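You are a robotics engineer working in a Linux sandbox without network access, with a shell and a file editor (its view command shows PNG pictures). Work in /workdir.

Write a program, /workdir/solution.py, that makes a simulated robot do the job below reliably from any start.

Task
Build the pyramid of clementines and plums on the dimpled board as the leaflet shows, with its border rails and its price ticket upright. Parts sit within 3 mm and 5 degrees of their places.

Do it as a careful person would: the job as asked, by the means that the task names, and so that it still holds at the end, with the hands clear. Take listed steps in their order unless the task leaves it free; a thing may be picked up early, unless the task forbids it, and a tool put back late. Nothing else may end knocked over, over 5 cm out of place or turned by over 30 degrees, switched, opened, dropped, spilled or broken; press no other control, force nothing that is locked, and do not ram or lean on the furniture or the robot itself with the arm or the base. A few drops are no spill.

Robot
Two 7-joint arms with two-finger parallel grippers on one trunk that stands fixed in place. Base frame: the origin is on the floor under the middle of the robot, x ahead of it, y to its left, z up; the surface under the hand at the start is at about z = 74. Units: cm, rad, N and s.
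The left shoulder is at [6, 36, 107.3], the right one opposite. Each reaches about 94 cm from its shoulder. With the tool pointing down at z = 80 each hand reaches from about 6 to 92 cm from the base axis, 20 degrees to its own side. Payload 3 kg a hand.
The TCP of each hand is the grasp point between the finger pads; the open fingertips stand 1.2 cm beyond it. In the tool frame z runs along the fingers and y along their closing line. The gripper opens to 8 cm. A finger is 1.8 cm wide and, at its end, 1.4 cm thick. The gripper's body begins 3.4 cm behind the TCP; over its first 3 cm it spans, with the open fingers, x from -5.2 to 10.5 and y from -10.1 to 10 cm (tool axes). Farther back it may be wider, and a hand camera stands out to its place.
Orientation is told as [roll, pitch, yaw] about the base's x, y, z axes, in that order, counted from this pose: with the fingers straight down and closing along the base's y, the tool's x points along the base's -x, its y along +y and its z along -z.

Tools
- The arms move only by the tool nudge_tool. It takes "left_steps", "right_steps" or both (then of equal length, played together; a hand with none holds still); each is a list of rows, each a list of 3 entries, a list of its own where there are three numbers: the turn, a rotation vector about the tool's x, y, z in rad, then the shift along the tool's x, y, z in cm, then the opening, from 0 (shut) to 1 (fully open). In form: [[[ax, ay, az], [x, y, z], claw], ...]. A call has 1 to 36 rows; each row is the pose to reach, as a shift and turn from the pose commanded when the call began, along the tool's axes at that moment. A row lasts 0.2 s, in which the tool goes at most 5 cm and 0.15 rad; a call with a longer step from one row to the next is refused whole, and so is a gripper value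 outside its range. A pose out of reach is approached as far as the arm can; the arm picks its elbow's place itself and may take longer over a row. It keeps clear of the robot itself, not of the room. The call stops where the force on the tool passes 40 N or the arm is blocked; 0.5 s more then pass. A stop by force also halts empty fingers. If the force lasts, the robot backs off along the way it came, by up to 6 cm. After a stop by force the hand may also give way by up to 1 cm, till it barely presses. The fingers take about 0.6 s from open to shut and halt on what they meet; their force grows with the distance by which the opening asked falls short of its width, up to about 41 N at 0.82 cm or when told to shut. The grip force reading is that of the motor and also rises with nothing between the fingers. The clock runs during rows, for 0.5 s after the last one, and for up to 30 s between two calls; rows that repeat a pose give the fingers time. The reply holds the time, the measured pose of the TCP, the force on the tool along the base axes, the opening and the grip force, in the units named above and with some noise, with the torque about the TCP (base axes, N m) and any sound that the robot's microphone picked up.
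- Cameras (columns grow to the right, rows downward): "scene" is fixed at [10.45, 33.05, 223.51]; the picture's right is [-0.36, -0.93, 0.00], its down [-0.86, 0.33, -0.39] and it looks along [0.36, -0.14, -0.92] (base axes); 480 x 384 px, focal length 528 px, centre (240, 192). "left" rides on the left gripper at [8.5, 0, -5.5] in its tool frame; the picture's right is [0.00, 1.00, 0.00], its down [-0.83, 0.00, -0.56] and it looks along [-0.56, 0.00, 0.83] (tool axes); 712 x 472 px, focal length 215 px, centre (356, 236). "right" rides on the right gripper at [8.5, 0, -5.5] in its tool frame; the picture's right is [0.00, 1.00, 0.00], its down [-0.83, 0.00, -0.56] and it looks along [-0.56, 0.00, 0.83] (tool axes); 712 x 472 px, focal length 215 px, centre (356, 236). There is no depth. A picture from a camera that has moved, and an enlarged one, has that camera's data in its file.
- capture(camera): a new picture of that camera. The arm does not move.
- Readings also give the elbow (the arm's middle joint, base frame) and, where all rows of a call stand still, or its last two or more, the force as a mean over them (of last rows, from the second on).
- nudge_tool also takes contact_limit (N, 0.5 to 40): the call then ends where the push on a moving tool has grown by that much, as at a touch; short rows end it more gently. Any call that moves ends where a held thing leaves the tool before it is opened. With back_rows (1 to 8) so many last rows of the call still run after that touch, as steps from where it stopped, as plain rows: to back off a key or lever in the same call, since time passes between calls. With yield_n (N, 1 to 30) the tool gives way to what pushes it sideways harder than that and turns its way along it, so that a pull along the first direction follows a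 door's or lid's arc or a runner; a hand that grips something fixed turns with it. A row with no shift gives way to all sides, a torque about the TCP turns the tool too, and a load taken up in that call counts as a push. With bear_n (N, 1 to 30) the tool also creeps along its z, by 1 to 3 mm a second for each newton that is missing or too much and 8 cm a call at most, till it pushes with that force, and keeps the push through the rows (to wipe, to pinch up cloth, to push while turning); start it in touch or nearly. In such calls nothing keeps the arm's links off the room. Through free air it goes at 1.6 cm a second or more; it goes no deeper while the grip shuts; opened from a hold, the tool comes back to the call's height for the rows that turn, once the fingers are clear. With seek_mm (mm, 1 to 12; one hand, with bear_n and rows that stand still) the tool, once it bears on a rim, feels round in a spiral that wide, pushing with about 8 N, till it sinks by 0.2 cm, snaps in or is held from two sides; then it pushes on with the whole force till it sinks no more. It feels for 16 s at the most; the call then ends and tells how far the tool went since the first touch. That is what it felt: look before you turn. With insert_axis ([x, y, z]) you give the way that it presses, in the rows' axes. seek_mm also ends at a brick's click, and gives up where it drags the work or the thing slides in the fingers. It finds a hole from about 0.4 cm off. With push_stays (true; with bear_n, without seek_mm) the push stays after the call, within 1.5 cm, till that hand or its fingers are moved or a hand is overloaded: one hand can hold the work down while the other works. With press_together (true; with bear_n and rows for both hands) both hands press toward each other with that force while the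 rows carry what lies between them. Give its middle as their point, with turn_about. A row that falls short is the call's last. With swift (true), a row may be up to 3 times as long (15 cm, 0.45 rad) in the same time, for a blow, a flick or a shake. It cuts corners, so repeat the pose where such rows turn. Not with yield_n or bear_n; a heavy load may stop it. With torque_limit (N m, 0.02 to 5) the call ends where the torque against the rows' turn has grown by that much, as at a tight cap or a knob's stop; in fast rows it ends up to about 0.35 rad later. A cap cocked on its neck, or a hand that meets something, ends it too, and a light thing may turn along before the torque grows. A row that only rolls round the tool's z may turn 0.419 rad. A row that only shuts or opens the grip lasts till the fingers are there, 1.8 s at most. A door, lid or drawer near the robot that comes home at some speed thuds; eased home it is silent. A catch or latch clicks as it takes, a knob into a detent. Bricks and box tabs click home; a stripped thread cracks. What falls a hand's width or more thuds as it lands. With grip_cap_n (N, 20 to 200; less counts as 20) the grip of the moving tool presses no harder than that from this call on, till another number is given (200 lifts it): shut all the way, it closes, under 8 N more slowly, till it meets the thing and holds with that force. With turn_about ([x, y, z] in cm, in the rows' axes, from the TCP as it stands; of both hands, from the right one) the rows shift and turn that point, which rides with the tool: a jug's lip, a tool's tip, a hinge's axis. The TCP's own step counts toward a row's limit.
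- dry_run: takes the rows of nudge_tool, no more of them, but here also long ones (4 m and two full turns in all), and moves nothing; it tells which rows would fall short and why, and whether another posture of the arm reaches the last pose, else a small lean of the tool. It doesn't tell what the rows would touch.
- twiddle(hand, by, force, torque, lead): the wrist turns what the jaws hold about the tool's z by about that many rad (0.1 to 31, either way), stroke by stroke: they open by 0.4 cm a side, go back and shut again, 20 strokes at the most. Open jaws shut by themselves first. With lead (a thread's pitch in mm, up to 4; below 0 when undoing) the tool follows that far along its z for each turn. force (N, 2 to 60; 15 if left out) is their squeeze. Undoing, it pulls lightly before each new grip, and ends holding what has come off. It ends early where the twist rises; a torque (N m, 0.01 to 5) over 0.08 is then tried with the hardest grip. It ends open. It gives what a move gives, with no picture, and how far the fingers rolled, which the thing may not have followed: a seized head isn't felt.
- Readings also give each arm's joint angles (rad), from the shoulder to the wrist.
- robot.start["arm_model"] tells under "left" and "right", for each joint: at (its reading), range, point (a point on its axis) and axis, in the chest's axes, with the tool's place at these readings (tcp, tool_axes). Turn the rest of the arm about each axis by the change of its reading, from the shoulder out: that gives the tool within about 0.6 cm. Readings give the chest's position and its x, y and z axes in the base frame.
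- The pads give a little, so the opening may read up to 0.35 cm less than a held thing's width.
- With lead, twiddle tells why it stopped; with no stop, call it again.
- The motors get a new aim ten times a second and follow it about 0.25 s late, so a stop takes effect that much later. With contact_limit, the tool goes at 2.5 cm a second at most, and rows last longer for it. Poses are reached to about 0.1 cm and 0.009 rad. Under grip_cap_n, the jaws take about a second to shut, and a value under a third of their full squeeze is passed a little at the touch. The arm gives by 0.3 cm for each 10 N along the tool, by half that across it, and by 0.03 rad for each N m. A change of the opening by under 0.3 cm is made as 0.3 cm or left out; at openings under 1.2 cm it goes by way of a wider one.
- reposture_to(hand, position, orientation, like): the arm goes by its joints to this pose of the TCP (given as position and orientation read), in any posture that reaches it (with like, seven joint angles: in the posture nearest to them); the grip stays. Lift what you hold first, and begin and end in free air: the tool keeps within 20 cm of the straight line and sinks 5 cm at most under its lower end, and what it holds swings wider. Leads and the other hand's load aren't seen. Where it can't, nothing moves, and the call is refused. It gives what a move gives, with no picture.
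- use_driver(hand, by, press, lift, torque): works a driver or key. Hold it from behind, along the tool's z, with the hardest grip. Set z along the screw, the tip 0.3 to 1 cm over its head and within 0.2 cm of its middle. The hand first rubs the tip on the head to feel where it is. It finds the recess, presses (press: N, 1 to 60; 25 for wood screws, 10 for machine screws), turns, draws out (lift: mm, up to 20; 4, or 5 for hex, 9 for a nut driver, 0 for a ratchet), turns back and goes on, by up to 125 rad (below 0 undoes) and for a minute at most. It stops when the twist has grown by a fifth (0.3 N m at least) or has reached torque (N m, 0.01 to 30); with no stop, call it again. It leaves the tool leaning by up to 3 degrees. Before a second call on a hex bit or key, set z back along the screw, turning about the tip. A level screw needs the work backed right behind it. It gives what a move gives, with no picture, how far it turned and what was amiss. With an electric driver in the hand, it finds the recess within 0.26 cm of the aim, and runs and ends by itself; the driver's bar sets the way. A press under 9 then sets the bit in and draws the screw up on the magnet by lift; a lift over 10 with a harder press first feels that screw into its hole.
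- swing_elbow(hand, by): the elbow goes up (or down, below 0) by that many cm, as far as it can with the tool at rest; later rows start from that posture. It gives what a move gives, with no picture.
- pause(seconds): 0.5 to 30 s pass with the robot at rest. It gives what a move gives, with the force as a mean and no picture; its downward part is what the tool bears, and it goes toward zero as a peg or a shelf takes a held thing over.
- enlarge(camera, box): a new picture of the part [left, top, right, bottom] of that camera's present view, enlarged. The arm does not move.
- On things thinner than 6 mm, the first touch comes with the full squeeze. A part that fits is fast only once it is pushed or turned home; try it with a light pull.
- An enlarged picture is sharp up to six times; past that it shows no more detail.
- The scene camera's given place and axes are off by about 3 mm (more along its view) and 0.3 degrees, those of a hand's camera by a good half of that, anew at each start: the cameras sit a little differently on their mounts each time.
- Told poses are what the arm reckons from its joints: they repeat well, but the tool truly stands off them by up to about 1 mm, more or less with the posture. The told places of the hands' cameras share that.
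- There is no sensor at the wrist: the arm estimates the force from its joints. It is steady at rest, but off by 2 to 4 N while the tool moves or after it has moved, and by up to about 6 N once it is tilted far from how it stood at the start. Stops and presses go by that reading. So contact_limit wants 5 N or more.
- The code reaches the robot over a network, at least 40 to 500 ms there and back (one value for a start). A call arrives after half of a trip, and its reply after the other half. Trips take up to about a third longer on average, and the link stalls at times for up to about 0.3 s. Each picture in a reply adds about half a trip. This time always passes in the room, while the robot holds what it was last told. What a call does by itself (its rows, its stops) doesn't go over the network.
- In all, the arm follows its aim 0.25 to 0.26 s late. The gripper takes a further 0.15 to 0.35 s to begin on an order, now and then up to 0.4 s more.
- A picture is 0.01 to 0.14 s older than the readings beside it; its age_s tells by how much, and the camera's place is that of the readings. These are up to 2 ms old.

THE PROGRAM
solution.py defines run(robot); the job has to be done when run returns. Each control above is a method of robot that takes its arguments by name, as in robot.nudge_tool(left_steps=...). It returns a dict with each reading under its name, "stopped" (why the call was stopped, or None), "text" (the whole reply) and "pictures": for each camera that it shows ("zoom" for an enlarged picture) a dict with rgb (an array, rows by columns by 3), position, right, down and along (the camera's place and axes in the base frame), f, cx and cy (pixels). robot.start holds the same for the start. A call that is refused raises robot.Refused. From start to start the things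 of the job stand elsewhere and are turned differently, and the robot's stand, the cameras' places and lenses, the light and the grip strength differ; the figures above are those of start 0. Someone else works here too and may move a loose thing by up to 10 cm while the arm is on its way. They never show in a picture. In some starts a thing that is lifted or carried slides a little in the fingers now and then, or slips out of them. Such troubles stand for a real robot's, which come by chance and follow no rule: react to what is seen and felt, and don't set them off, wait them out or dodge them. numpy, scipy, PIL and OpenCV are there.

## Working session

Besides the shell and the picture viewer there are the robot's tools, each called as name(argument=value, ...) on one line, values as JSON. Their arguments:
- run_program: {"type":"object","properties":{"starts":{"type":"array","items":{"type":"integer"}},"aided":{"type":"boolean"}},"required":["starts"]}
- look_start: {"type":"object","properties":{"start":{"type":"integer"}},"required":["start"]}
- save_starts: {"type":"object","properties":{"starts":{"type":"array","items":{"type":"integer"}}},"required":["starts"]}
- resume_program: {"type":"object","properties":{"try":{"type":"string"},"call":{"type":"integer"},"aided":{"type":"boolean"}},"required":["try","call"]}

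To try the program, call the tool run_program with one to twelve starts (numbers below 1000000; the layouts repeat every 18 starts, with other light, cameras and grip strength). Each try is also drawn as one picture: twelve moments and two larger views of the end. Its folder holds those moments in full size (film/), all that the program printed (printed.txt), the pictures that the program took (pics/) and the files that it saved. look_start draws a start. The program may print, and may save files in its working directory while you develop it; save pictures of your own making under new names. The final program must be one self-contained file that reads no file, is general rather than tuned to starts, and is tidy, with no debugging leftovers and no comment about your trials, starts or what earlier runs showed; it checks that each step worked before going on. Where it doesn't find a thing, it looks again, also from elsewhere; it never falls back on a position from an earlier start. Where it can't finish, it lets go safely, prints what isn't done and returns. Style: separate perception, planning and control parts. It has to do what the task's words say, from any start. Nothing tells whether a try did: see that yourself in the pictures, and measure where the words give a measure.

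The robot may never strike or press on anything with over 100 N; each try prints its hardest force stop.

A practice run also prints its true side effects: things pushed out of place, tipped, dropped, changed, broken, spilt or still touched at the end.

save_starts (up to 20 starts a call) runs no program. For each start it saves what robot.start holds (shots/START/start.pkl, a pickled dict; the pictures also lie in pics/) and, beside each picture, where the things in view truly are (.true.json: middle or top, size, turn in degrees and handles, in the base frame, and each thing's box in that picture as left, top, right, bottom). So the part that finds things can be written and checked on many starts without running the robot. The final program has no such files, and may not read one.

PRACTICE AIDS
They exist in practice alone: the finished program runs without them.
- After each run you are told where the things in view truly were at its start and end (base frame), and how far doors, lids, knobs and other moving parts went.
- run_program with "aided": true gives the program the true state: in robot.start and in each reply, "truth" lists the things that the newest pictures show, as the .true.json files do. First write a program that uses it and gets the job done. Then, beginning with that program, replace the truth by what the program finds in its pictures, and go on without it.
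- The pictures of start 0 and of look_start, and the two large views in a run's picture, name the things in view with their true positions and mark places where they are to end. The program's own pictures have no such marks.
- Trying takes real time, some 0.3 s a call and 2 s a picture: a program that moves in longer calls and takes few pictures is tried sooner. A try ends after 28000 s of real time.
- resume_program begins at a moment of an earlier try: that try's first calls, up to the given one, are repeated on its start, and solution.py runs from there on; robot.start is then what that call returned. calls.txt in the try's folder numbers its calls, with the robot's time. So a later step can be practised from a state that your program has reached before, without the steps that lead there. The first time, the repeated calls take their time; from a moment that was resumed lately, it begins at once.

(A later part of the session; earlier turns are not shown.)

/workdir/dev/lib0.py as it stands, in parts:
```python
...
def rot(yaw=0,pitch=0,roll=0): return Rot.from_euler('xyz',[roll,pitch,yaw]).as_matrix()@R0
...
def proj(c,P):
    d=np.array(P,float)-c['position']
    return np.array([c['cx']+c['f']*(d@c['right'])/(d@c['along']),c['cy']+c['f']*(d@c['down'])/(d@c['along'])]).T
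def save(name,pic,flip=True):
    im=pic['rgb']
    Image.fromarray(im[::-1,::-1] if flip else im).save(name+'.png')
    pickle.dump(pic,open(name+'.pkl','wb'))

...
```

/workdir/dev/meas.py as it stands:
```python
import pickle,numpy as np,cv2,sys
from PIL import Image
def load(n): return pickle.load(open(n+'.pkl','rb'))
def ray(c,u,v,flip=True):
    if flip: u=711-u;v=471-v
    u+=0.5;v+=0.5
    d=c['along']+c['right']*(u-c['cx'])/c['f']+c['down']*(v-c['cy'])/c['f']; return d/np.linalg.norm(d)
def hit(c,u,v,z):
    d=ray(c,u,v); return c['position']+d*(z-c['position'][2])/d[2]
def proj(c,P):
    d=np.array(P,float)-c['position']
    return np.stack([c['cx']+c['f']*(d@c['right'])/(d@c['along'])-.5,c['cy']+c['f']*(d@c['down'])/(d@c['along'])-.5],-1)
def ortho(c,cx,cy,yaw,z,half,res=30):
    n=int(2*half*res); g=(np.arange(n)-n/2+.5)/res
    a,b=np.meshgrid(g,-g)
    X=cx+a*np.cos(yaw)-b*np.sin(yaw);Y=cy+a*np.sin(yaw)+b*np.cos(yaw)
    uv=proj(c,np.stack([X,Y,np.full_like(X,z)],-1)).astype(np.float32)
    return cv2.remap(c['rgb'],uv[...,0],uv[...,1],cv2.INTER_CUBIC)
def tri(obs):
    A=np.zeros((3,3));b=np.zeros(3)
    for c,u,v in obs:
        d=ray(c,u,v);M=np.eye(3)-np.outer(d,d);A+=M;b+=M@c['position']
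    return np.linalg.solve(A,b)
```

run_program(starts=[0,1,2,3,4,5,6,7,8], aided=true)

```text
start 0: the program ran to its end; ended at 43 s after 27 calls; force stops 0; side effects: none; picture: runs/008_start0/film.png
truly, at the start (base frame, cm): dimpled display board middle [62.3, 8.2, 76.7], turned -93.0 degrees; green border rail middle [51.6, -25.6, 75.4], turned -84.0 degrees; green border rail middle [57.9, -22.1, 75.4], turned -88.0 degrees; white border rail middle [62.3, -21.3, 75.4], turned -89.0 degrees; white border rail middle [66.4, -21.7, 75.4], turned -90.0 degrees; clementine middle [57.0, 46.3, 77.1], turned -161.0 degrees; clementine middle [57.0, 39.5, 77.1], turned -160.0 degrees; clementine middle [48.3, 40.0, 76.4], turned 46.0 degrees; clementine middle [48.5, 27.6, 76.4], turned -134.0 degrees; clementine middle [63.7, 46.2, 77.1], turned -71.0 degrees; clementine middle [48.9, 48.1, 76.4], turned 1.0 degrees; clementine middle [63.7, 32.6, 77.1], turned 57.0 degrees; clementine middle [63.8, 25.8, 77.1], turned -74.0 degrees; clementine middle [71.9, 56.8, 76.4], turned -7.0 degrees; clementine middle [89.5, 33.2, 76.4], turned 53.0 degrees; plum middle [85.9, -21.3, 76.4], turned -134.0 degrees
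truly, at the end (base frame, cm): dimpled display board middle [62.3, 8.2, 76.7], turned -93.0 degrees; green border rail middle [51.6, -25.6, 75.4], turned -84.0 degrees; green border rail middle [57.9, -22.1, 75.4], turned -88.0 degrees; white border rail middle [62.3, -21.3, 75.4], turned -89.0 degrees; white border rail middle [66.4, -21.7, 75.4], turned -90.0 degrees; clementine middle [57.0, 46.3, 77.1], turned -161.0 degrees; clementine middle [57.0, 39.5, 77.1], turned -160.0 degrees; clementine middle [48.5, 27.6, 76.4], turned -134.0 degrees; clementine middle [63.7, 46.2, 77.1], turned -71.0 degrees; clementine middle [48.9, 48.1, 76.4], turned 1.0 degrees; clementine middle [63.7, 32.6, 77.1], turned 57.0 degrees; clementine middle [63.8, 25.8, 77.1], turned -74.0 degrees; clementine middle [71.9, 56.8, 76.4], turned -7.0 degrees; clementine middle [89.5, 33.2, 76.4], turned 53.0 degrees; plum middle [85.9, -21.3, 76.4], turned -134.0 degrees; plum middle [73.9, -21.8, 77.1], turned -5.0 degrees

start 1: the program ran to its end; ended at 51 s after 27 calls; force stops 0; side effects: none; picture: runs/008_start1/film.png
truly, at the start (base frame, cm): dimpled display board middle [60.8, 14.2, 76.7], turned 1.0 degrees; green border rail middle [52.0, -18.1, 75.4], turned -96.0 degrees; green border rail middle [57.6, -11.7, 75.4], turned -95.0 degrees; white border rail middle [62.8, -13.7, 75.4], turned -94.0 degrees; white border rail middle [67.9, -12.7, 75.4], turned -92.0 degrees; clementine middle [56.5, 69.4, 76.4], turned 101.0 degrees; clementine middle [49.1, 57.7, 76.4], turned -118.0 degrees; clementine middle [58.4, 40.9, 77.1], turned 96.0 degrees; clementine middle [58.5, 34.1, 77.1], turned 14.0 degrees; clementine middle [64.8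, 54.7, 77.1], turned -70.0 degrees; clementine middle [64.9, 47.9, 77.1], turned 50.0 degrees; clementine middle [65.1, 41.1, 77.1], turned 58.0 degrees; clementine middle [86.2, 59.1, 76.4], turned -96.0 degrees; clementine middle [64.0, 66.8, 76.4], turned 171.0 degrees; clementine middle [48.5, 34.4, 76.4], turned -6.0 degrees; plum middle [76.3, -8.0, 77.1], turned 143.0 degrees
truly, at the end (base frame, cm): dimpled display board middle [60.8, 14.2, 76.7], turned 1.0 degrees; green border rail middle [52.0, -18.1, 75.4], turned -96.0 degrees; green border rail middle [57.6, -11.7, 75.4], turned -95.0 degrees; white border rail middle [62.8, -13.7, 75.4], turned -94.0 degrees; white border rail middle [67.9, -12.7, 75.4], turned -92.0 degrees; clementine middle [56.5, 69.4, 76.4], turned 101.0 degrees; clementine middle [49.1, 57.7, 76.4], turned -118.0 degrees; clementine middle [58.4, 40.9, 77.1], turned 96.0 degrees; clementine middle [58.5, 34.1, 77.1], turned 14.0 degrees; clementine middle [64.8, 54.7, 77.1], turned -70.0 degrees; clementine middle [64.9, 47.9, 77.1], turned 50.0 degrees; clementine middle [65.1, 41.1, 77.1], turned 58.0 degrees; clementine middle [86.2, 59.1, 76.4], turned -96.0 degrees; clementine middle [64.0, 66.8, 76.4], turned 171.0 degrees; clementine middle [48.5, 34.4, 76.4], turned -6.0 degrees; plum middle [76.3, -8.0, 77.1], turned 143.0 degrees

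start 2: the program ran to its end; ended at 44 s after 27 calls; force stops 0; side effects: none; picture: runs/008_start2/film.png
truly, at the start (base frame, cm): dimpled display board middle [53.3, 8.1, 76.7], turned -92.0 degrees; green border rail middle [38.8, -16.0, 75.4], turned -89.0 degrees; green border rail middle [47.6, -37.1, 75.4], turned -172.0 degrees; white border rail middle [43.1, -15.7, 75.4], turned -94.0 degrees; white border rail middle [50.7, -22.0, 75.4], turned -97.0 degrees; clementine middle [39.5, 53.1, 76.4], turned 146.0 degrees; clementine middle [79.4, 48.2, 76.4], turned 79.0 degrees; clementine middle [48.9, 36.4, 77.1], turned 96.0 degrees; clementine middle [40.0, 28.2, 76.4], turned -37.0 degrees; clementine middle [55.3, 50.1, 77.1], turned -69.0 degrees; clementine middle [55.8, 64.3, 76.4], turned 164.0 degrees; clementine middle [55.5, 36.5, 77.1], turned 58.0 degrees; clementine middle [55.7, 29.7, 77.1], turned -73.0 degrees; clementine middle [74.1, 60.8, 76.4], turned -90.0 degrees; clementine middle [62.2, 43.5, 77.1], turned -89.0 degrees; plum middle [65.3, -9.8, 77.1], turned 145.0 degrees
truly, at the end (base frame, cm): dimpled display board middle [53.3, 8.1, 76.7], turned -92.0 degrees; green border rail middle [38.8, -16.0, 75.4], turned -89.0 degrees; green border rail middle [47.6, -37.1, 75.4], turned -172.0 degrees; white border rail middle [43.1, -15.7, 75.4], turned -94.0 degrees; white border rail middle [50.7, -22.0, 75.4], turned -97.0 degrees; clementine middle [39.5, 53.1, 76.4], turned 146.0 degrees; clementine middle [79.4, 48.2, 76.4], turned 79.0 degrees; clementine middle [48.9, 36.4, 77.1], turned 96.0 degrees; clementine middle [40.0, 28.2, 76.4], turned -37.0 degrees; clementine middle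 [55.3, 50.1, 77.1], turned -69.0 degrees; clementine middle [55.8, 64.3, 76.4], turned 164.0 degrees; clementine middle [55.5, 36.5, 77.1], turned 58.0 degrees; clementine middle [55.7, 29.7, 77.1], turned -73.0 degrees; clementine middle [74.1, 60.8, 76.4], turned -90.0 degrees; clementine middle [62.2, 43.5, 77.1], turned -89.0 degrees; plum middle [65.3, -9.8, 77.1], turned 145.0 degrees

start 3: the program ran to its end; ended at 43 s after 27 calls; force stops 0; side effects: none; picture: runs/008_start3/film.png
truly, at the start (base frame, cm): dimpled display board middle [62.0, 5.3, 76.7], turned 87.0 degrees; green border rail middle [52.1, -20.8, 75.4], turned -96.0 degrees; green border rail middle [57.6, -20.6, 75.4], turned -91.0 degrees; white border rail middle [61.7, -22.4, 75.4], turned -90.0 degrees; white border rail middle [67.0, -21.1, 75.4], turned -92.0 degrees; clementine middle [57.0, 46.2, 77.1], turned -161.0 degrees; clementine middle [47.9, 27.7, 76.4], turned -81.0 degrees; clementine middle [57.0, 32.6, 77.1], turned 95.0 degrees; clementine middle [57.0, 25.8, 77.1], turned 13.0 degrees; clementine middle [61.6, 57.1, 76.4], turned 157.0 degrees; clementine middle [51.0, 56.2, 76.4], turned 89.0 degrees; clementine middle [63.7, 32.6, 77.1], turned 57.0 degrees; clementine middle [86.9, 41.2, 76.4], turned 160.0 degrees; clementine middle [48.7, 45.8, 76.4], turned 0.0 degrees; clementine middle [70.6, 39.4, 77.1], turned -90.0 degrees; plum middle [85.3, -38.0, 76.4], turned -163.0 degrees
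truly, at the end (base frame, cm): dimpled display board middle [62.0, 5.3, 76.7], turned 87.0 degrees; green border rail middle [52.1, -20.8, 75.4], turned -96.0 degrees; green border rail middle [57.6, -20.6, 75.4], turned -91.0 degrees; white border rail middle [61.7, -22.4, 75.4], turned -90.0 degrees; white border rail middle [67.0, -21.1, 75.4], turned -92.0 degrees; clementine middle [57.0, 46.2, 77.1], turned -161.0 degrees; clementine middle [47.9, 27.7, 76.4], turned -81.0 degrees; clementine middle [57.0, 32.6, 77.1], turned 95.0 degrees; clementine middle [57.0, 25.8, 77.1], turned 13.0 degrees; clementine middle [61.6, 57.1, 76.4], turned 157.0 degrees; clementine middle [51.0, 56.2, 76.4], turned 89.0 degrees; clementine middle [63.7, 32.6, 77.1], turned 57.0 degrees; clementine middle [86.9, 41.2, 76.4], turned 160.0 degrees; clementine middle [48.7, 45.8, 76.4], turned 0.0 degrees; clementine middle [70.6, 39.4, 77.1], turned -90.0 degrees; plum middle [85.3, -38.0, 76.4], turned -163.0 degrees

start 4: the program ran to its end; ended at 45 s after 27 calls; force stops 0; side effects: none; picture: runs/008_start4/film.png
truly, at the start (base frame, cm): dimpled display board middle [61.7, 8.1, 76.7], turned -97.0 degrees; green border rail middle [49.4, -23.6, 75.4], turned -91.0 degrees; green border rail middle [53.8, -27.0, 75.4], turned -90.0 degrees; white border rail middle [59.2, -24.0, 75.4], turned -91.0 degrees; white border rail middle [59.0, -8.8, 75.4], turned -171.0 degrees; clementine middle [82.0, 56.6, 76.4], turned 168.0 degrees; clementine middle [52.5, 56.9, 76.4], turned -110.0 degrees; clementine middle [57.0, 32.6, 77.1], turned 95.0 degrees; clementine middle [57.0, 25.8, 77.1], turned 13.0 degrees; clementine middle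 [46.9, 44.3, 76.4], turned -150.0 degrees; clementine middle [88.6, 37.2, 76.4], turned 96.0 degrees; clementine middle [47.1, 36.0, 76.4], turned 138.0 degrees; clementine middle [63.8, 25.8, 77.1], turned -74.0 degrees; clementine middle [66.1, 57.8, 76.4], turned 163.0 degrees; clementine middle [49.7, 26.9, 76.4], turned 55.0 degrees; plum middle [87.5, -21.3, 76.4], turned 80.0 degrees
truly, at the end (base frame, cm): dimpled display board middle [61.7, 8.1, 76.7], turned -97.0 degrees; green border rail middle [49.4, -23.6, 75.4], turned -91.0 degrees; green border rail middle [53.8, -27.0, 75.4], turned -90.0 degrees; white border rail middle [59.2, -24.0, 75.4], turned -91.0 degrees; white border rail middle [59.0, -8.8, 75.4], turned -171.0 degrees; clementine middle [82.0, 56.6, 76.4], turned 168.0 degrees; clementine middle [52.5, 56.9, 76.4], turned -110.0 degrees; clementine middle [57.0, 32.6, 77.1], turned 95.0 degrees; clementine middle [57.0, 25.8, 77.1], turned 13.0 degrees; clementine middle [46.9, 44.3, 76.4], turned -150.0 degrees; clementine middle [88.6, 37.2, 76.4], turned 96.0 degrees; clementine middle [47.1, 36.0, 76.4], turned 138.0 degrees; clementine middle [63.8, 25.8, 77.1], turned -74.0 degrees; clementine middle [66.1, 57.8, 76.4], turned 163.0 degrees; clementine middle [49.7, 26.9, 76.4], turned 55.0 degrees; plum middle [87.5, -21.3, 76.4], turned 80.0 degrees

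start 5: the program ran to its end; ended at 51 s after 27 calls; force stops 0; side effects: none; picture: runs/008_start5/film.png
truly, at the start (base frame, cm): dimpled display board middle [69.5, -8.2, 76.7], turned -91.0 degrees; green border rail middle [54.5, -33.6, 75.4], turned -86.0 degrees; green border rail middle [67.7, -32.9, 75.4], turned 96.0 degrees; white border rail middle [53.3, -10.1, 75.4], turned -92.0 degrees; white border rail middle [72.4, -33.0, 75.4], turned -90.0 degrees; clementine middle [60.4, 48.7, 76.4], turned -157.0 degrees; clementine middle [83.6, 43.9, 76.4], turned -67.0 degrees; clementine middle [62.6, 21.3, 77.1], turned 92.0 degrees; clementine middle [54.3, 33.6, 76.4], turned 7.0 degrees; clementine middle [70.6, 45.5, 76.4], turned 172.0 degrees; clementine middle [69.6, 27.8, 77.1], turned 46.0 degrees; clementine middle [69.2, 21.0, 77.1], turned 54.0 degrees; clementine middle [54.0, 16.9, 76.4], turned 121.0 degrees; clementine middle [76.7, 34.3, 77.1], turned -75.0 degrees; clementine middle [92.8, 32.9, 76.4], turned 143.0 degrees; plum middle [79.1, -25.5, 77.1], turned 146.0 degrees
truly, at the end (base frame, cm): dimpled display board middle [69.5, -8.2, 76.7], turned -91.0 degrees; green border rail middle [54.5, -33.6, 75.4], turned -86.0 degrees; green border rail middle [67.7, -32.9, 75.4], turned 96.0 degrees; white border rail middle [53.3, -10.1, 75.4], turned -92.0 degrees; white border rail middle [72.4, -33.0, 75.4], turned -90.0 degrees; clementine middle [60.4, 48.7, 76.4], turned -157.0 degrees; clementine middle [83.6, 43.9, 76.4], turned -67.0 degrees; clementine middle [62.6, 21.3, 77.1], turned 92.0 degrees; clementine middle [54.3, 33.6, 76.4], turned 7.0 degrees; clementine middle [70.6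, 45.5, 76.4], turned 172.0 degrees; clementine middle [69.6, 27.8, 77.1], turned 46.0 degrees; clementine middle [69.2, 21.0, 77.1], turned 54.0 degrees; clementine middle [54.0, 16.9, 76.4], turned 121.0 degrees; clementine middle [76.7, 34.3, 77.1], turned -75.0 degrees; clementine middle [92.8, 32.9, 76.4], turned 143.0 degrees; plum middle [79.1, -25.5, 77.1], turned 146.0 degrees

start 6: the program ran to its end; ended at 41 s after 27 calls; force stops 0; side effects: none; picture: runs/008_start6/film.png
truly, at the start (base frame, cm): dimpled display board middle [52.1, 9.5, 76.7], turned -75.0 degrees; green border rail middle [42.9, -20.6, 75.4], turned -87.0 degrees; green border rail middle [47.0, -18.0, 75.4], turned -90.0 degrees; white border rail middle [51.8, -19.8, 75.4], turned -91.0 degrees; white border rail middle [56.4, -21.8, 75.4], turned -86.0 degrees; clementine middle [55.9, 62.1, 76.4], turned 50.0 degrees; clementine middle [38.9, 36.5, 76.4], turned 111.0 degrees; clementine middle [47.0, 37.6, 77.1], turned 95.0 degrees; clementine middle [47.0, 30.8, 77.1], turned 13.0 degrees; clementine middle [53.7, 51.2, 77.1], turned -71.0 degrees; clementine middle [38.7, 44.6, 76.4], turned 39.0 degrees; clementine middle [53.7, 37.6, 77.1], turned 57.0 degrees; clementine middle [53.8, 30.8, 77.1], turned -74.0 degrees; clementine middle [76.1, 49.8, 76.4], turned -172.0 degrees; clementine middle [76.2, 38.6, 76.4], turned -165.0 degrees; plum middle [65.3, -9.8, 77.1], turned 145.0 degrees
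truly, at the end (base frame, cm): dimpled display board middle [52.1, 9.5, 76.7], turned -75.0 degrees; green border rail middle [42.9, -20.6, 75.4], turned -87.0 degrees; green border rail middle [47.0, -18.0, 75.4], turned -90.0 degrees; white border rail middle [51.8, -19.8, 75.4], turned -91.0 degrees; white border rail middle [56.4, -21.8, 75.4], turned -86.0 degrees; clementine middle [55.9, 62.1, 76.4], turned 50.0 degrees; clementine middle [38.9, 36.5, 76.4], turned 111.0 degrees; clementine middle [47.0, 37.6, 77.1], turned 95.0 degrees; clementine middle [47.0, 30.8, 77.1], turned 13.0 degrees; clementine middle [53.7, 51.2, 77.1], turned -71.0 degrees; clementine middle [38.7, 44.6, 76.4], turned 39.0 degrees; clementine middle [53.7, 37.6, 77.1], turned 57.0 degrees; clementine middle [53.8, 30.8, 77.1], turned -74.0 degrees; clementine middle [76.1, 49.8, 76.4], turned -172.0 degrees; clementine middle [76.2, 38.6, 76.4], turned -165.0 degrees; plum middle [65.3, -9.8, 77.1], turned 145.0 degrees

start 7: the program ran to its end; ended at 45 s after 27 calls; force stops 0; side effects: none; picture: runs/008_start7/film.png
truly, at the start (base frame, cm): dimpled display board middle [47.0, -2.5, 76.7], turned -95.0 degrees; green border rail middle [36.5, -30.3, 75.4], turned -91.0 degrees; green border rail middle [41.9, -28.9, 75.4], turned -82.0 degrees; white border rail middle [47.7, -31.0, 75.4], turned -86.0 degrees; white border rail middle [53.1, -29.2, 75.4], turned -84.0 degrees; clementine middle [34.1, 19.1, 76.4], turned 123.0 degrees; clementine middle [42.0, 34.5, 77.1], turned -160.0 degrees; clementine middle [32.3, 36.7, 76.4], turned 117.0 degrees; clementine middle [42.0, 20.8, 77.1], turned 13.0 degrees; clementine middle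 [74.0, 30.8, 76.4], turned -20.0 degrees; clementine middle [53.6, 51.0, 76.4], turned -107.0 degrees; clementine middle [34.4, 44.7, 76.4], turned 48.0 degrees; clementine middle [48.8, 20.8, 77.1], turned -74.0 degrees; clementine middle [41.8, 50.2, 76.4], turned -157.0 degrees; clementine middle [73.0, 43.7, 76.4], turned 46.0 degrees; plum middle [60.3, -19.8, 77.1], turned 145.0 degrees
truly, at the end (base frame, cm): dimpled display board middle [47.0, -2.5, 76.7], turned -95.0 degrees; green border rail middle [36.5, -30.3, 75.4], turned -91.0 degrees; green border rail middle [41.9, -28.9, 75.4], turned -82.0 degrees; white border rail middle [47.7, -31.0, 75.4], turned -86.0 degrees; white border rail middle [53.1, -29.2, 75.4], turned -84.0 degrees; clementine middle [34.1, 19.1, 76.4], turned 123.0 degrees; clementine middle [42.0, 34.5, 77.1], turned -160.0 degrees; clementine middle [32.3, 36.7, 76.4], turned 117.0 degrees; clementine middle [42.0, 20.8, 77.1], turned 13.0 degrees; clementine middle [74.0, 30.8, 76.4], turned -20.0 degrees; clementine middle [53.6, 51.0, 76.4], turned -107.0 degrees; clementine middle [34.4, 44.7, 76.4], turned 48.0 degrees; clementine middle [48.8, 20.8, 77.1], turned -74.0 degrees; clementine middle [41.8, 50.2, 76.4], turned -157.0 degrees; clementine middle [73.0, 43.7, 76.4], turned 46.0 degrees; plum middle [60.3, -19.8, 77.1], turned 145.0 degrees

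start 8: the program ran to its end; ended at 41 s after 27 calls; force stops 0; side effects: none; picture: runs/008_start8/film.png
truly, at the start (base frame, cm): dimpled display board middle [56.6, -5.2, 76.7], turned 93.0 degrees; green border rail middle [46.0, -42.9, 75.4], turned -77.0 degrees; green border rail middle [52.6, -33.8, 75.4], turned -87.0 degrees; white border rail middle [57.5, -32.0, 75.4], turned -89.0 degrees; white border rail middle [62.4, -33.0, 75.4], turned -90.0 degrees; clementine middle [44.0, 37.8, 76.4], turned -180.0 degrees; clementine middle [52.4, 29.0, 77.1], turned -159.0 degrees; clementine middle [52.6, 22.2, 77.1], turned 96.0 degrees; clementine middle [41.8, 10.6, 76.4], turned 2.0 degrees; clementine middle [51.9, 46.7, 76.4], turned 58.0 degrees; clementine middle [65.7, 47.3, 76.4], turned 99.0 degrees; clementine middle [42.9, 20.7, 76.4], turned 141.0 degrees; clementine middle [59.4, 15.5, 77.1], turned -73.0 degrees; clementine middle [83.0, 32.4, 76.4], turned 6.0 degrees; clementine middle [65.9, 29.3, 77.1], turned -89.0 degrees; plum middle [68.5, -23.9, 77.1], turned 146.0 degrees
truly, at the end (base frame, cm): dimpled display board middle [56.6, -5.2, 76.7], turned 93.0 degrees; green border rail middle [46.0, -42.9, 75.4], turned -77.0 degrees; green border rail middle [52.6, -33.8, 75.4], turned -87.0 degrees; white border rail middle [57.5, -32.0, 75.4], turned -89.0 degrees; white border rail middle [62.4, -33.0, 75.4], turned -90.0 degrees; clementine middle [52.4, 29.0, 77.1], turned -159.0 degrees; clementine middle [52.6, 22.2, 77.1], turned 96.0 degrees; clementine middle [41.8, 10.6, 76.4], turned 2.0 degrees; clementine middle [51.9, 46.7, 76.4], turned 58.0 degrees; clementine middle [65.7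, 47.3, 76.4], turned 99.0 degrees; clementine middle [42.9, 20.7, 76.4], turned 141.0 degrees; clementine middle [59.4, 15.5, 77.1], turned -73.0 degrees; clementine middle [83.0, 32.4, 76.4], turned 6.0 degrees; clementine middle [65.9, 29.3, 77.1], turned -89.0 degrees; plum middle [68.5, -23.9, 77.1], turned 146.0 degrees; plum middle [56.8, -53.3, 76.4], turned -144.0 degrees
```

```bash
cd /workdir; cat > dev/v1.py <<'E'
import sys; sys.path.insert(0,'dev')
from meas import *
D=pickle.load(open(f'runs/008_start{sys.argv[1]}/survey.pkl','rb'))
ks=sys.argv[2:]
ims=[D[k]['rgb'][::-1,::-1] for k in ks]
Image.fromarray(np.vstack([np.hstack(ims[i:i+2]) for i in range(0,len(ims),2)])).save('view/a.png')
for k in D:
    c=D[k];r=c['reading'];h=c['hand']
    from lib0 import rot
    o=r[h+'_orientation'];R=rot(o[2],o[1],o[0])
    print(k,(R.T@(c['position']-r[h+'_position'])).round(3),(R.T@c['along']).round(4),(R.T@c['right']).round(4),c['f'],c['age_s'])
print([t for k in D for t in D[k]['truth'] if 'ticket' in t['name']][:1])
E
python3 dev/v1.py 8 L0 R0 L1 R1 R2 R3
```

```text
Traceback (most recent call last):
  File "/workdir/dev/v1.py", line 10, in <module>
    o=r[h+'_orientation'];R=rot(o[2],o[1],o[0])
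      ~^^^^^^^^^^^^^^^^^^
KeyError: 'left_orientation'
```

View /workdir/view/a.png

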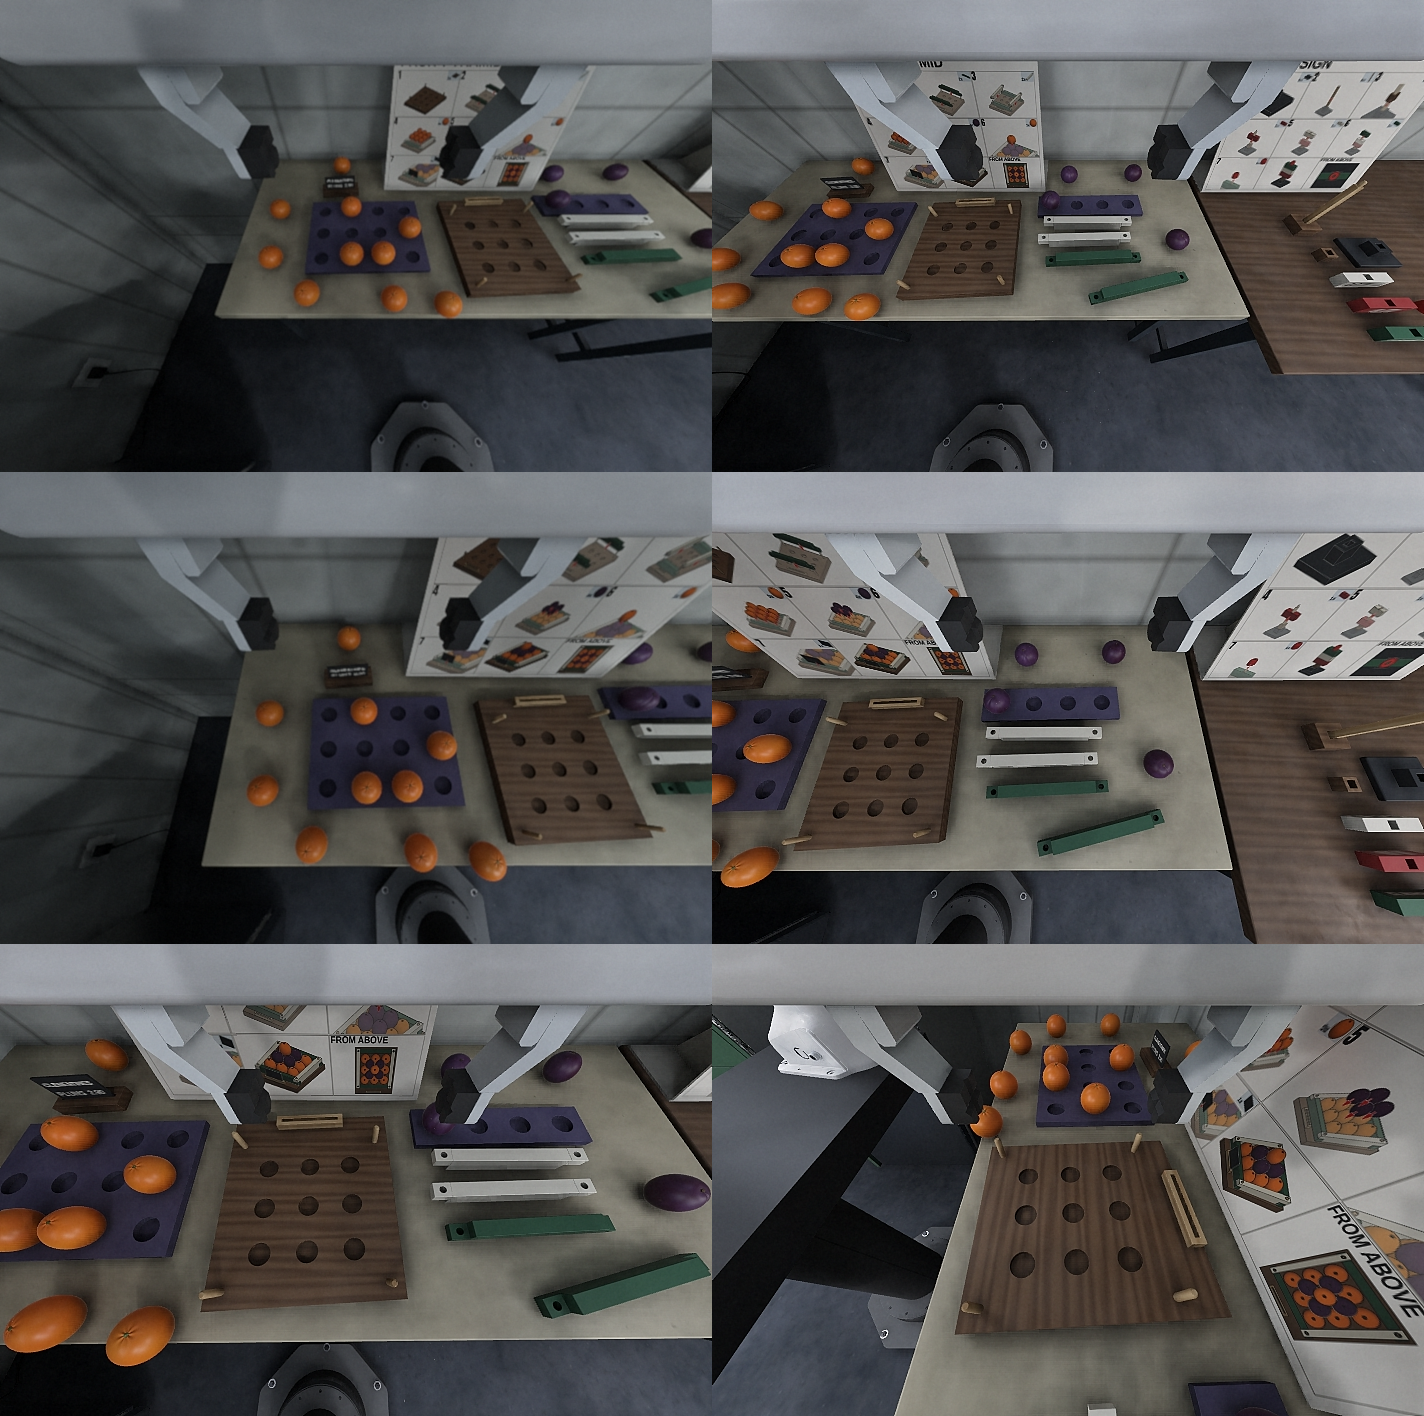

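```bash
cd /workdir; cat > dev/v2.py <<'E'
import sys; sys.path.insert(0,'dev')
from meas import *
from lib0 import rot
import json
np.set_printoptions(precision=3,suppress=True,linewidth=200)
for i in range(0,18,3):
    s=pickle.load(open(f'shots/{i}/start.pkl','rb'))
    for h in ('left','right'):
        c=s['pictures'][h];o=s[h+'_orientation'];R=rot(o[2],o[1],o[0])
        print(i,h,(R.T@(c['position']-s[h+'_position'])),(R.T@c['along']),(R.T@c['right']),c['f'],c['cx'],c['cy'])
D=pickle.load(open('runs/008_start8/survey.pkl','rb'));print(D['L0']['reading'])
for i in range(9):
    D=pickle.load(open(f'runs/008_start{i}/survey.pkl','rb'))
    print(i,[t for k in D for t in D[k]['truth'] if 'ticket' in t['name']][:1])
def col(c,P):
    uv=np.round(proj(c,P)).astype(int)
    if not(2<uv[0]<709 and 2<uv[1]<400): return None
    return np.median(c['rgb'][uv[1]-1:uv[1]+2,uv[0]-1:uv[0]+2].reshape(-1,3),0)
for i in range(9):
    D=pickle.load(open(f'runs/008_start{i}/survey.pkl','rb'))
    T={(t['name'],tuple(t['centre'])):t for k in D for t in D[k]['truth']}
    for k in ('L1','R1'):
        c=D[k];out={}
        for (n,p),t in T.items():
            P=np.array(p,float)
            if 'rail' in n: P[2]=76.8
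            if 'board' in n: P[2]=76.2;P[1]+=3
            v=col(c,P)
            if v is not None: out.setdefault(n[:5],[]).append(v)
        im=c['rgb'][100:300].reshape(-1,3).astype(float)
        m=(im[:,1]>60)&(abs(im[:,0]/(im[:,1]+1)-1.02)<.08)&(im[:,2]/(im[:,1]+1)<.93)
        print(i,k,'table',np.median(im[m],0).astype(int),' '.join(f'{n} {np.median(v,0).astype(int)}' for n,v in out.items()), 'body',np.median(c['rgb'][440:460].reshape(-1,3),0).astype(int))
E
python3 dev/v2.py
```

```text
0 left [ 8.57  -0.029 -5.49 ] [-0.562  0.     0.827] [-0.001  1.    -0.001] 214.6 356.0 236.0
0 right [ 8.45 -0.11 -5.46] [-0.563  0.001  0.827] [ 0.     1.    -0.001] 214.6 356.0 236.0
3 left [ 8.54 -0.02 -5.46] [-0.562  0.     0.827] [-0.001  1.    -0.   ] 214.6 356.0 236.0
3 right [ 8.44 -0.09 -5.49] [-0.562  0.001  0.827] [ 0.     1.    -0.001] 214.6 356.0 236.0
6 left [ 8.51  0.07 -5.49] [-0.563 -0.001  0.827] [0.001 1.    0.002] 214.6 356.0 236.0
6 right [ 8.571  0.007 -5.463] [-0.563 -0.001  0.826] [0.001 1.    0.002] 214.6 356.0 236.0
9 left [ 8.56 -0.03 -5.48] [-0.564 -0.001  0.826] [-0.     1.     0.002] 214.6 356.0 236.0
9 right [ 8.439 -0.071 -5.477] [-0.563 -0.002  0.827] [-0.     1.     0.002] 214.6 356.0 236.0
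12 left [ 8.45  0.01 -5.45] [-0.564 -0.002  0.826] [-0.002  1.     0.001] 214.6 356.0 236.0
12 right [ 8.53  0.09 -5.49] [-0.563 -0.001  0.827] [-0.001  1.     0.001] 214.6 356.0 236.0
15 left [ 8.52   0.057 -5.49 ] [-0.562  0.     0.827] [-0.     1.    -0.001] 214.6 356.0 236.0
15 right [ 8.58 -0.04 -5.45] [-0.562  0.001  0.827] [ 0.002  1.    -0.   ] 214.6 356.0 236.0
{'stopped': None, 'text': 'taken', 'taken': ''}
0 []
1 []
2 []
3 []
4 []
5 []
6 []
7 []
8 []
0 L1 table [124 121 112] dimpl [95 75 65] cleme [178 102  44] plum [136 127 142] body [219 224 236]
0 R1 table [121 114 105] dimpl [77 59 48] green [61 93 80] white [192 187 187] cleme [159  90  38] plum [75 54 81] body [194 190 197]
1 L1 table [93 87 76] dimpl [57 42 33] white [165 161 157] cleme [156  82  36] plum [48 32 49] body [166 165 168]
1 R1 table [132 123 111] dimpl [90 67 55] green [59 86 72] white [186 179 172] cleme [155  78  31] plum [60 38 58] body [201 196 197]
2 L1 table [82 82 77] dimpl [75 60 52] cleme [153  87  41] plum [112 108 123] body [164 173 187]
2 R1 table [96 95 88] dimpl [73 57 49] green [62 95 85] white [194 196 199] cleme [161  87  38] plum [73 55 82] body [210 214 225]
3 L1 table [147 139 127] dimpl [115  89  73] white [224 221 221] cleme [209 124  53] body [220 221 229]
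3 R1 table [116 112 104] dimpl [92 71 59] green [ 73 113 100] white [213 217 219] cleme [203 129  73] plum [110  86 127] body [228 233 245]
4 L1 table [123 124 114] dimpl [86 70 57] white [205 211 211] cleme [188 113  49] plum [183 157 129] body [215 225 235]
4 R1 table [152 146 134] dimpl [99 76 62] green [ 86 126 111] white [230 227 224] cleme [199 110  45] plum [ 98  70 112] body [249 249 253]
5 L1 table [94 93 87] dimpl [72 56 46] green [47 81 69] white [183 185 187] cleme [155  91  40] plum [65 47 78] body [157 164 177]
5 R1 table [149 138 120] dimpl [77 61 53] green [ 63 100  94] white [198 207 216] cleme [123  66  30] plum [68 50 91] body [173 181 196]
6 L1 table [120 118 110] dimpl [94 76 65] cleme [180 106  53] plum [138 131 146] body [197 203 212]
6 R1 table [146 136 125] dimpl [115  89  74] green [ 77 113 100] white [219 211 210] cleme [191 105  44] plum [79 53 81] body [221 215 221]
7 L1 table [108 109  97] dimpl [88 72 59] white [176 189 191] cleme [152  83  37] plum [42 30 45] body [167 179 188]
7 R1 table [113 106  95] dimpl [80 57 45] green [45 74 63] white [165 164 165] cleme [163  91  38] plum [63 42 71] body [164 166 179]
8 L1 table [79 77 68] dimpl [68 54 43] white [147 150 147] cleme [125  63  28] plum [35 24 39] body [128 133 138]
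8 R1 table [110 108  97] dimpl [66 50 39] green [46 73 62] white [155 156 153] cleme [153  84  31] plum [61 44 70] body [166 170 177]
```

```bash
cd /workdir; cat > dev/v3.py <<'E'
import sys; sys.path.insert(0,'dev')
from meas import *
rows=[]
for i,k in [(8,'R1'),(5,'R1'),(1,'L1'),(4,'R1')]:
    D=pickle.load(open(f'runs/008_start{i}/survey.pkl','rb'))
    w=np.median(D[k[0]+'0']['rgb'][435:465,200:512].reshape(-1,3),0); w=w/w.mean()
    im=cv2.GaussianBlur(D[k]['rgb'].astype(np.float32),(0,0),0.7)/w
    l=np.log(im+6)
    a=l[...,0]-l[...,1];b=l[...,2]-l[...,1]
    f=lambda m,s: cv2.applyColorMap(np.clip(128+m*s,0,255).astype(np.uint8),cv2.COLORMAP_JET)[...,::-1]
    sl=(slice(330,40,-1),slice(600,120,-1))
    rows.append(np.hstack([np.clip(im,0,255).astype(np.uint8)[sl],f(a,300)[sl],f(b,300)[sl]]))
    if i in(8,1):
      A=a[sl];B=b[sl];Lm=l[sl][...,1]
Image.fromarray(np.vstack(rows)).save('view/a.png')
E
python3 dev/v3.py
```

```text
(no output)
```

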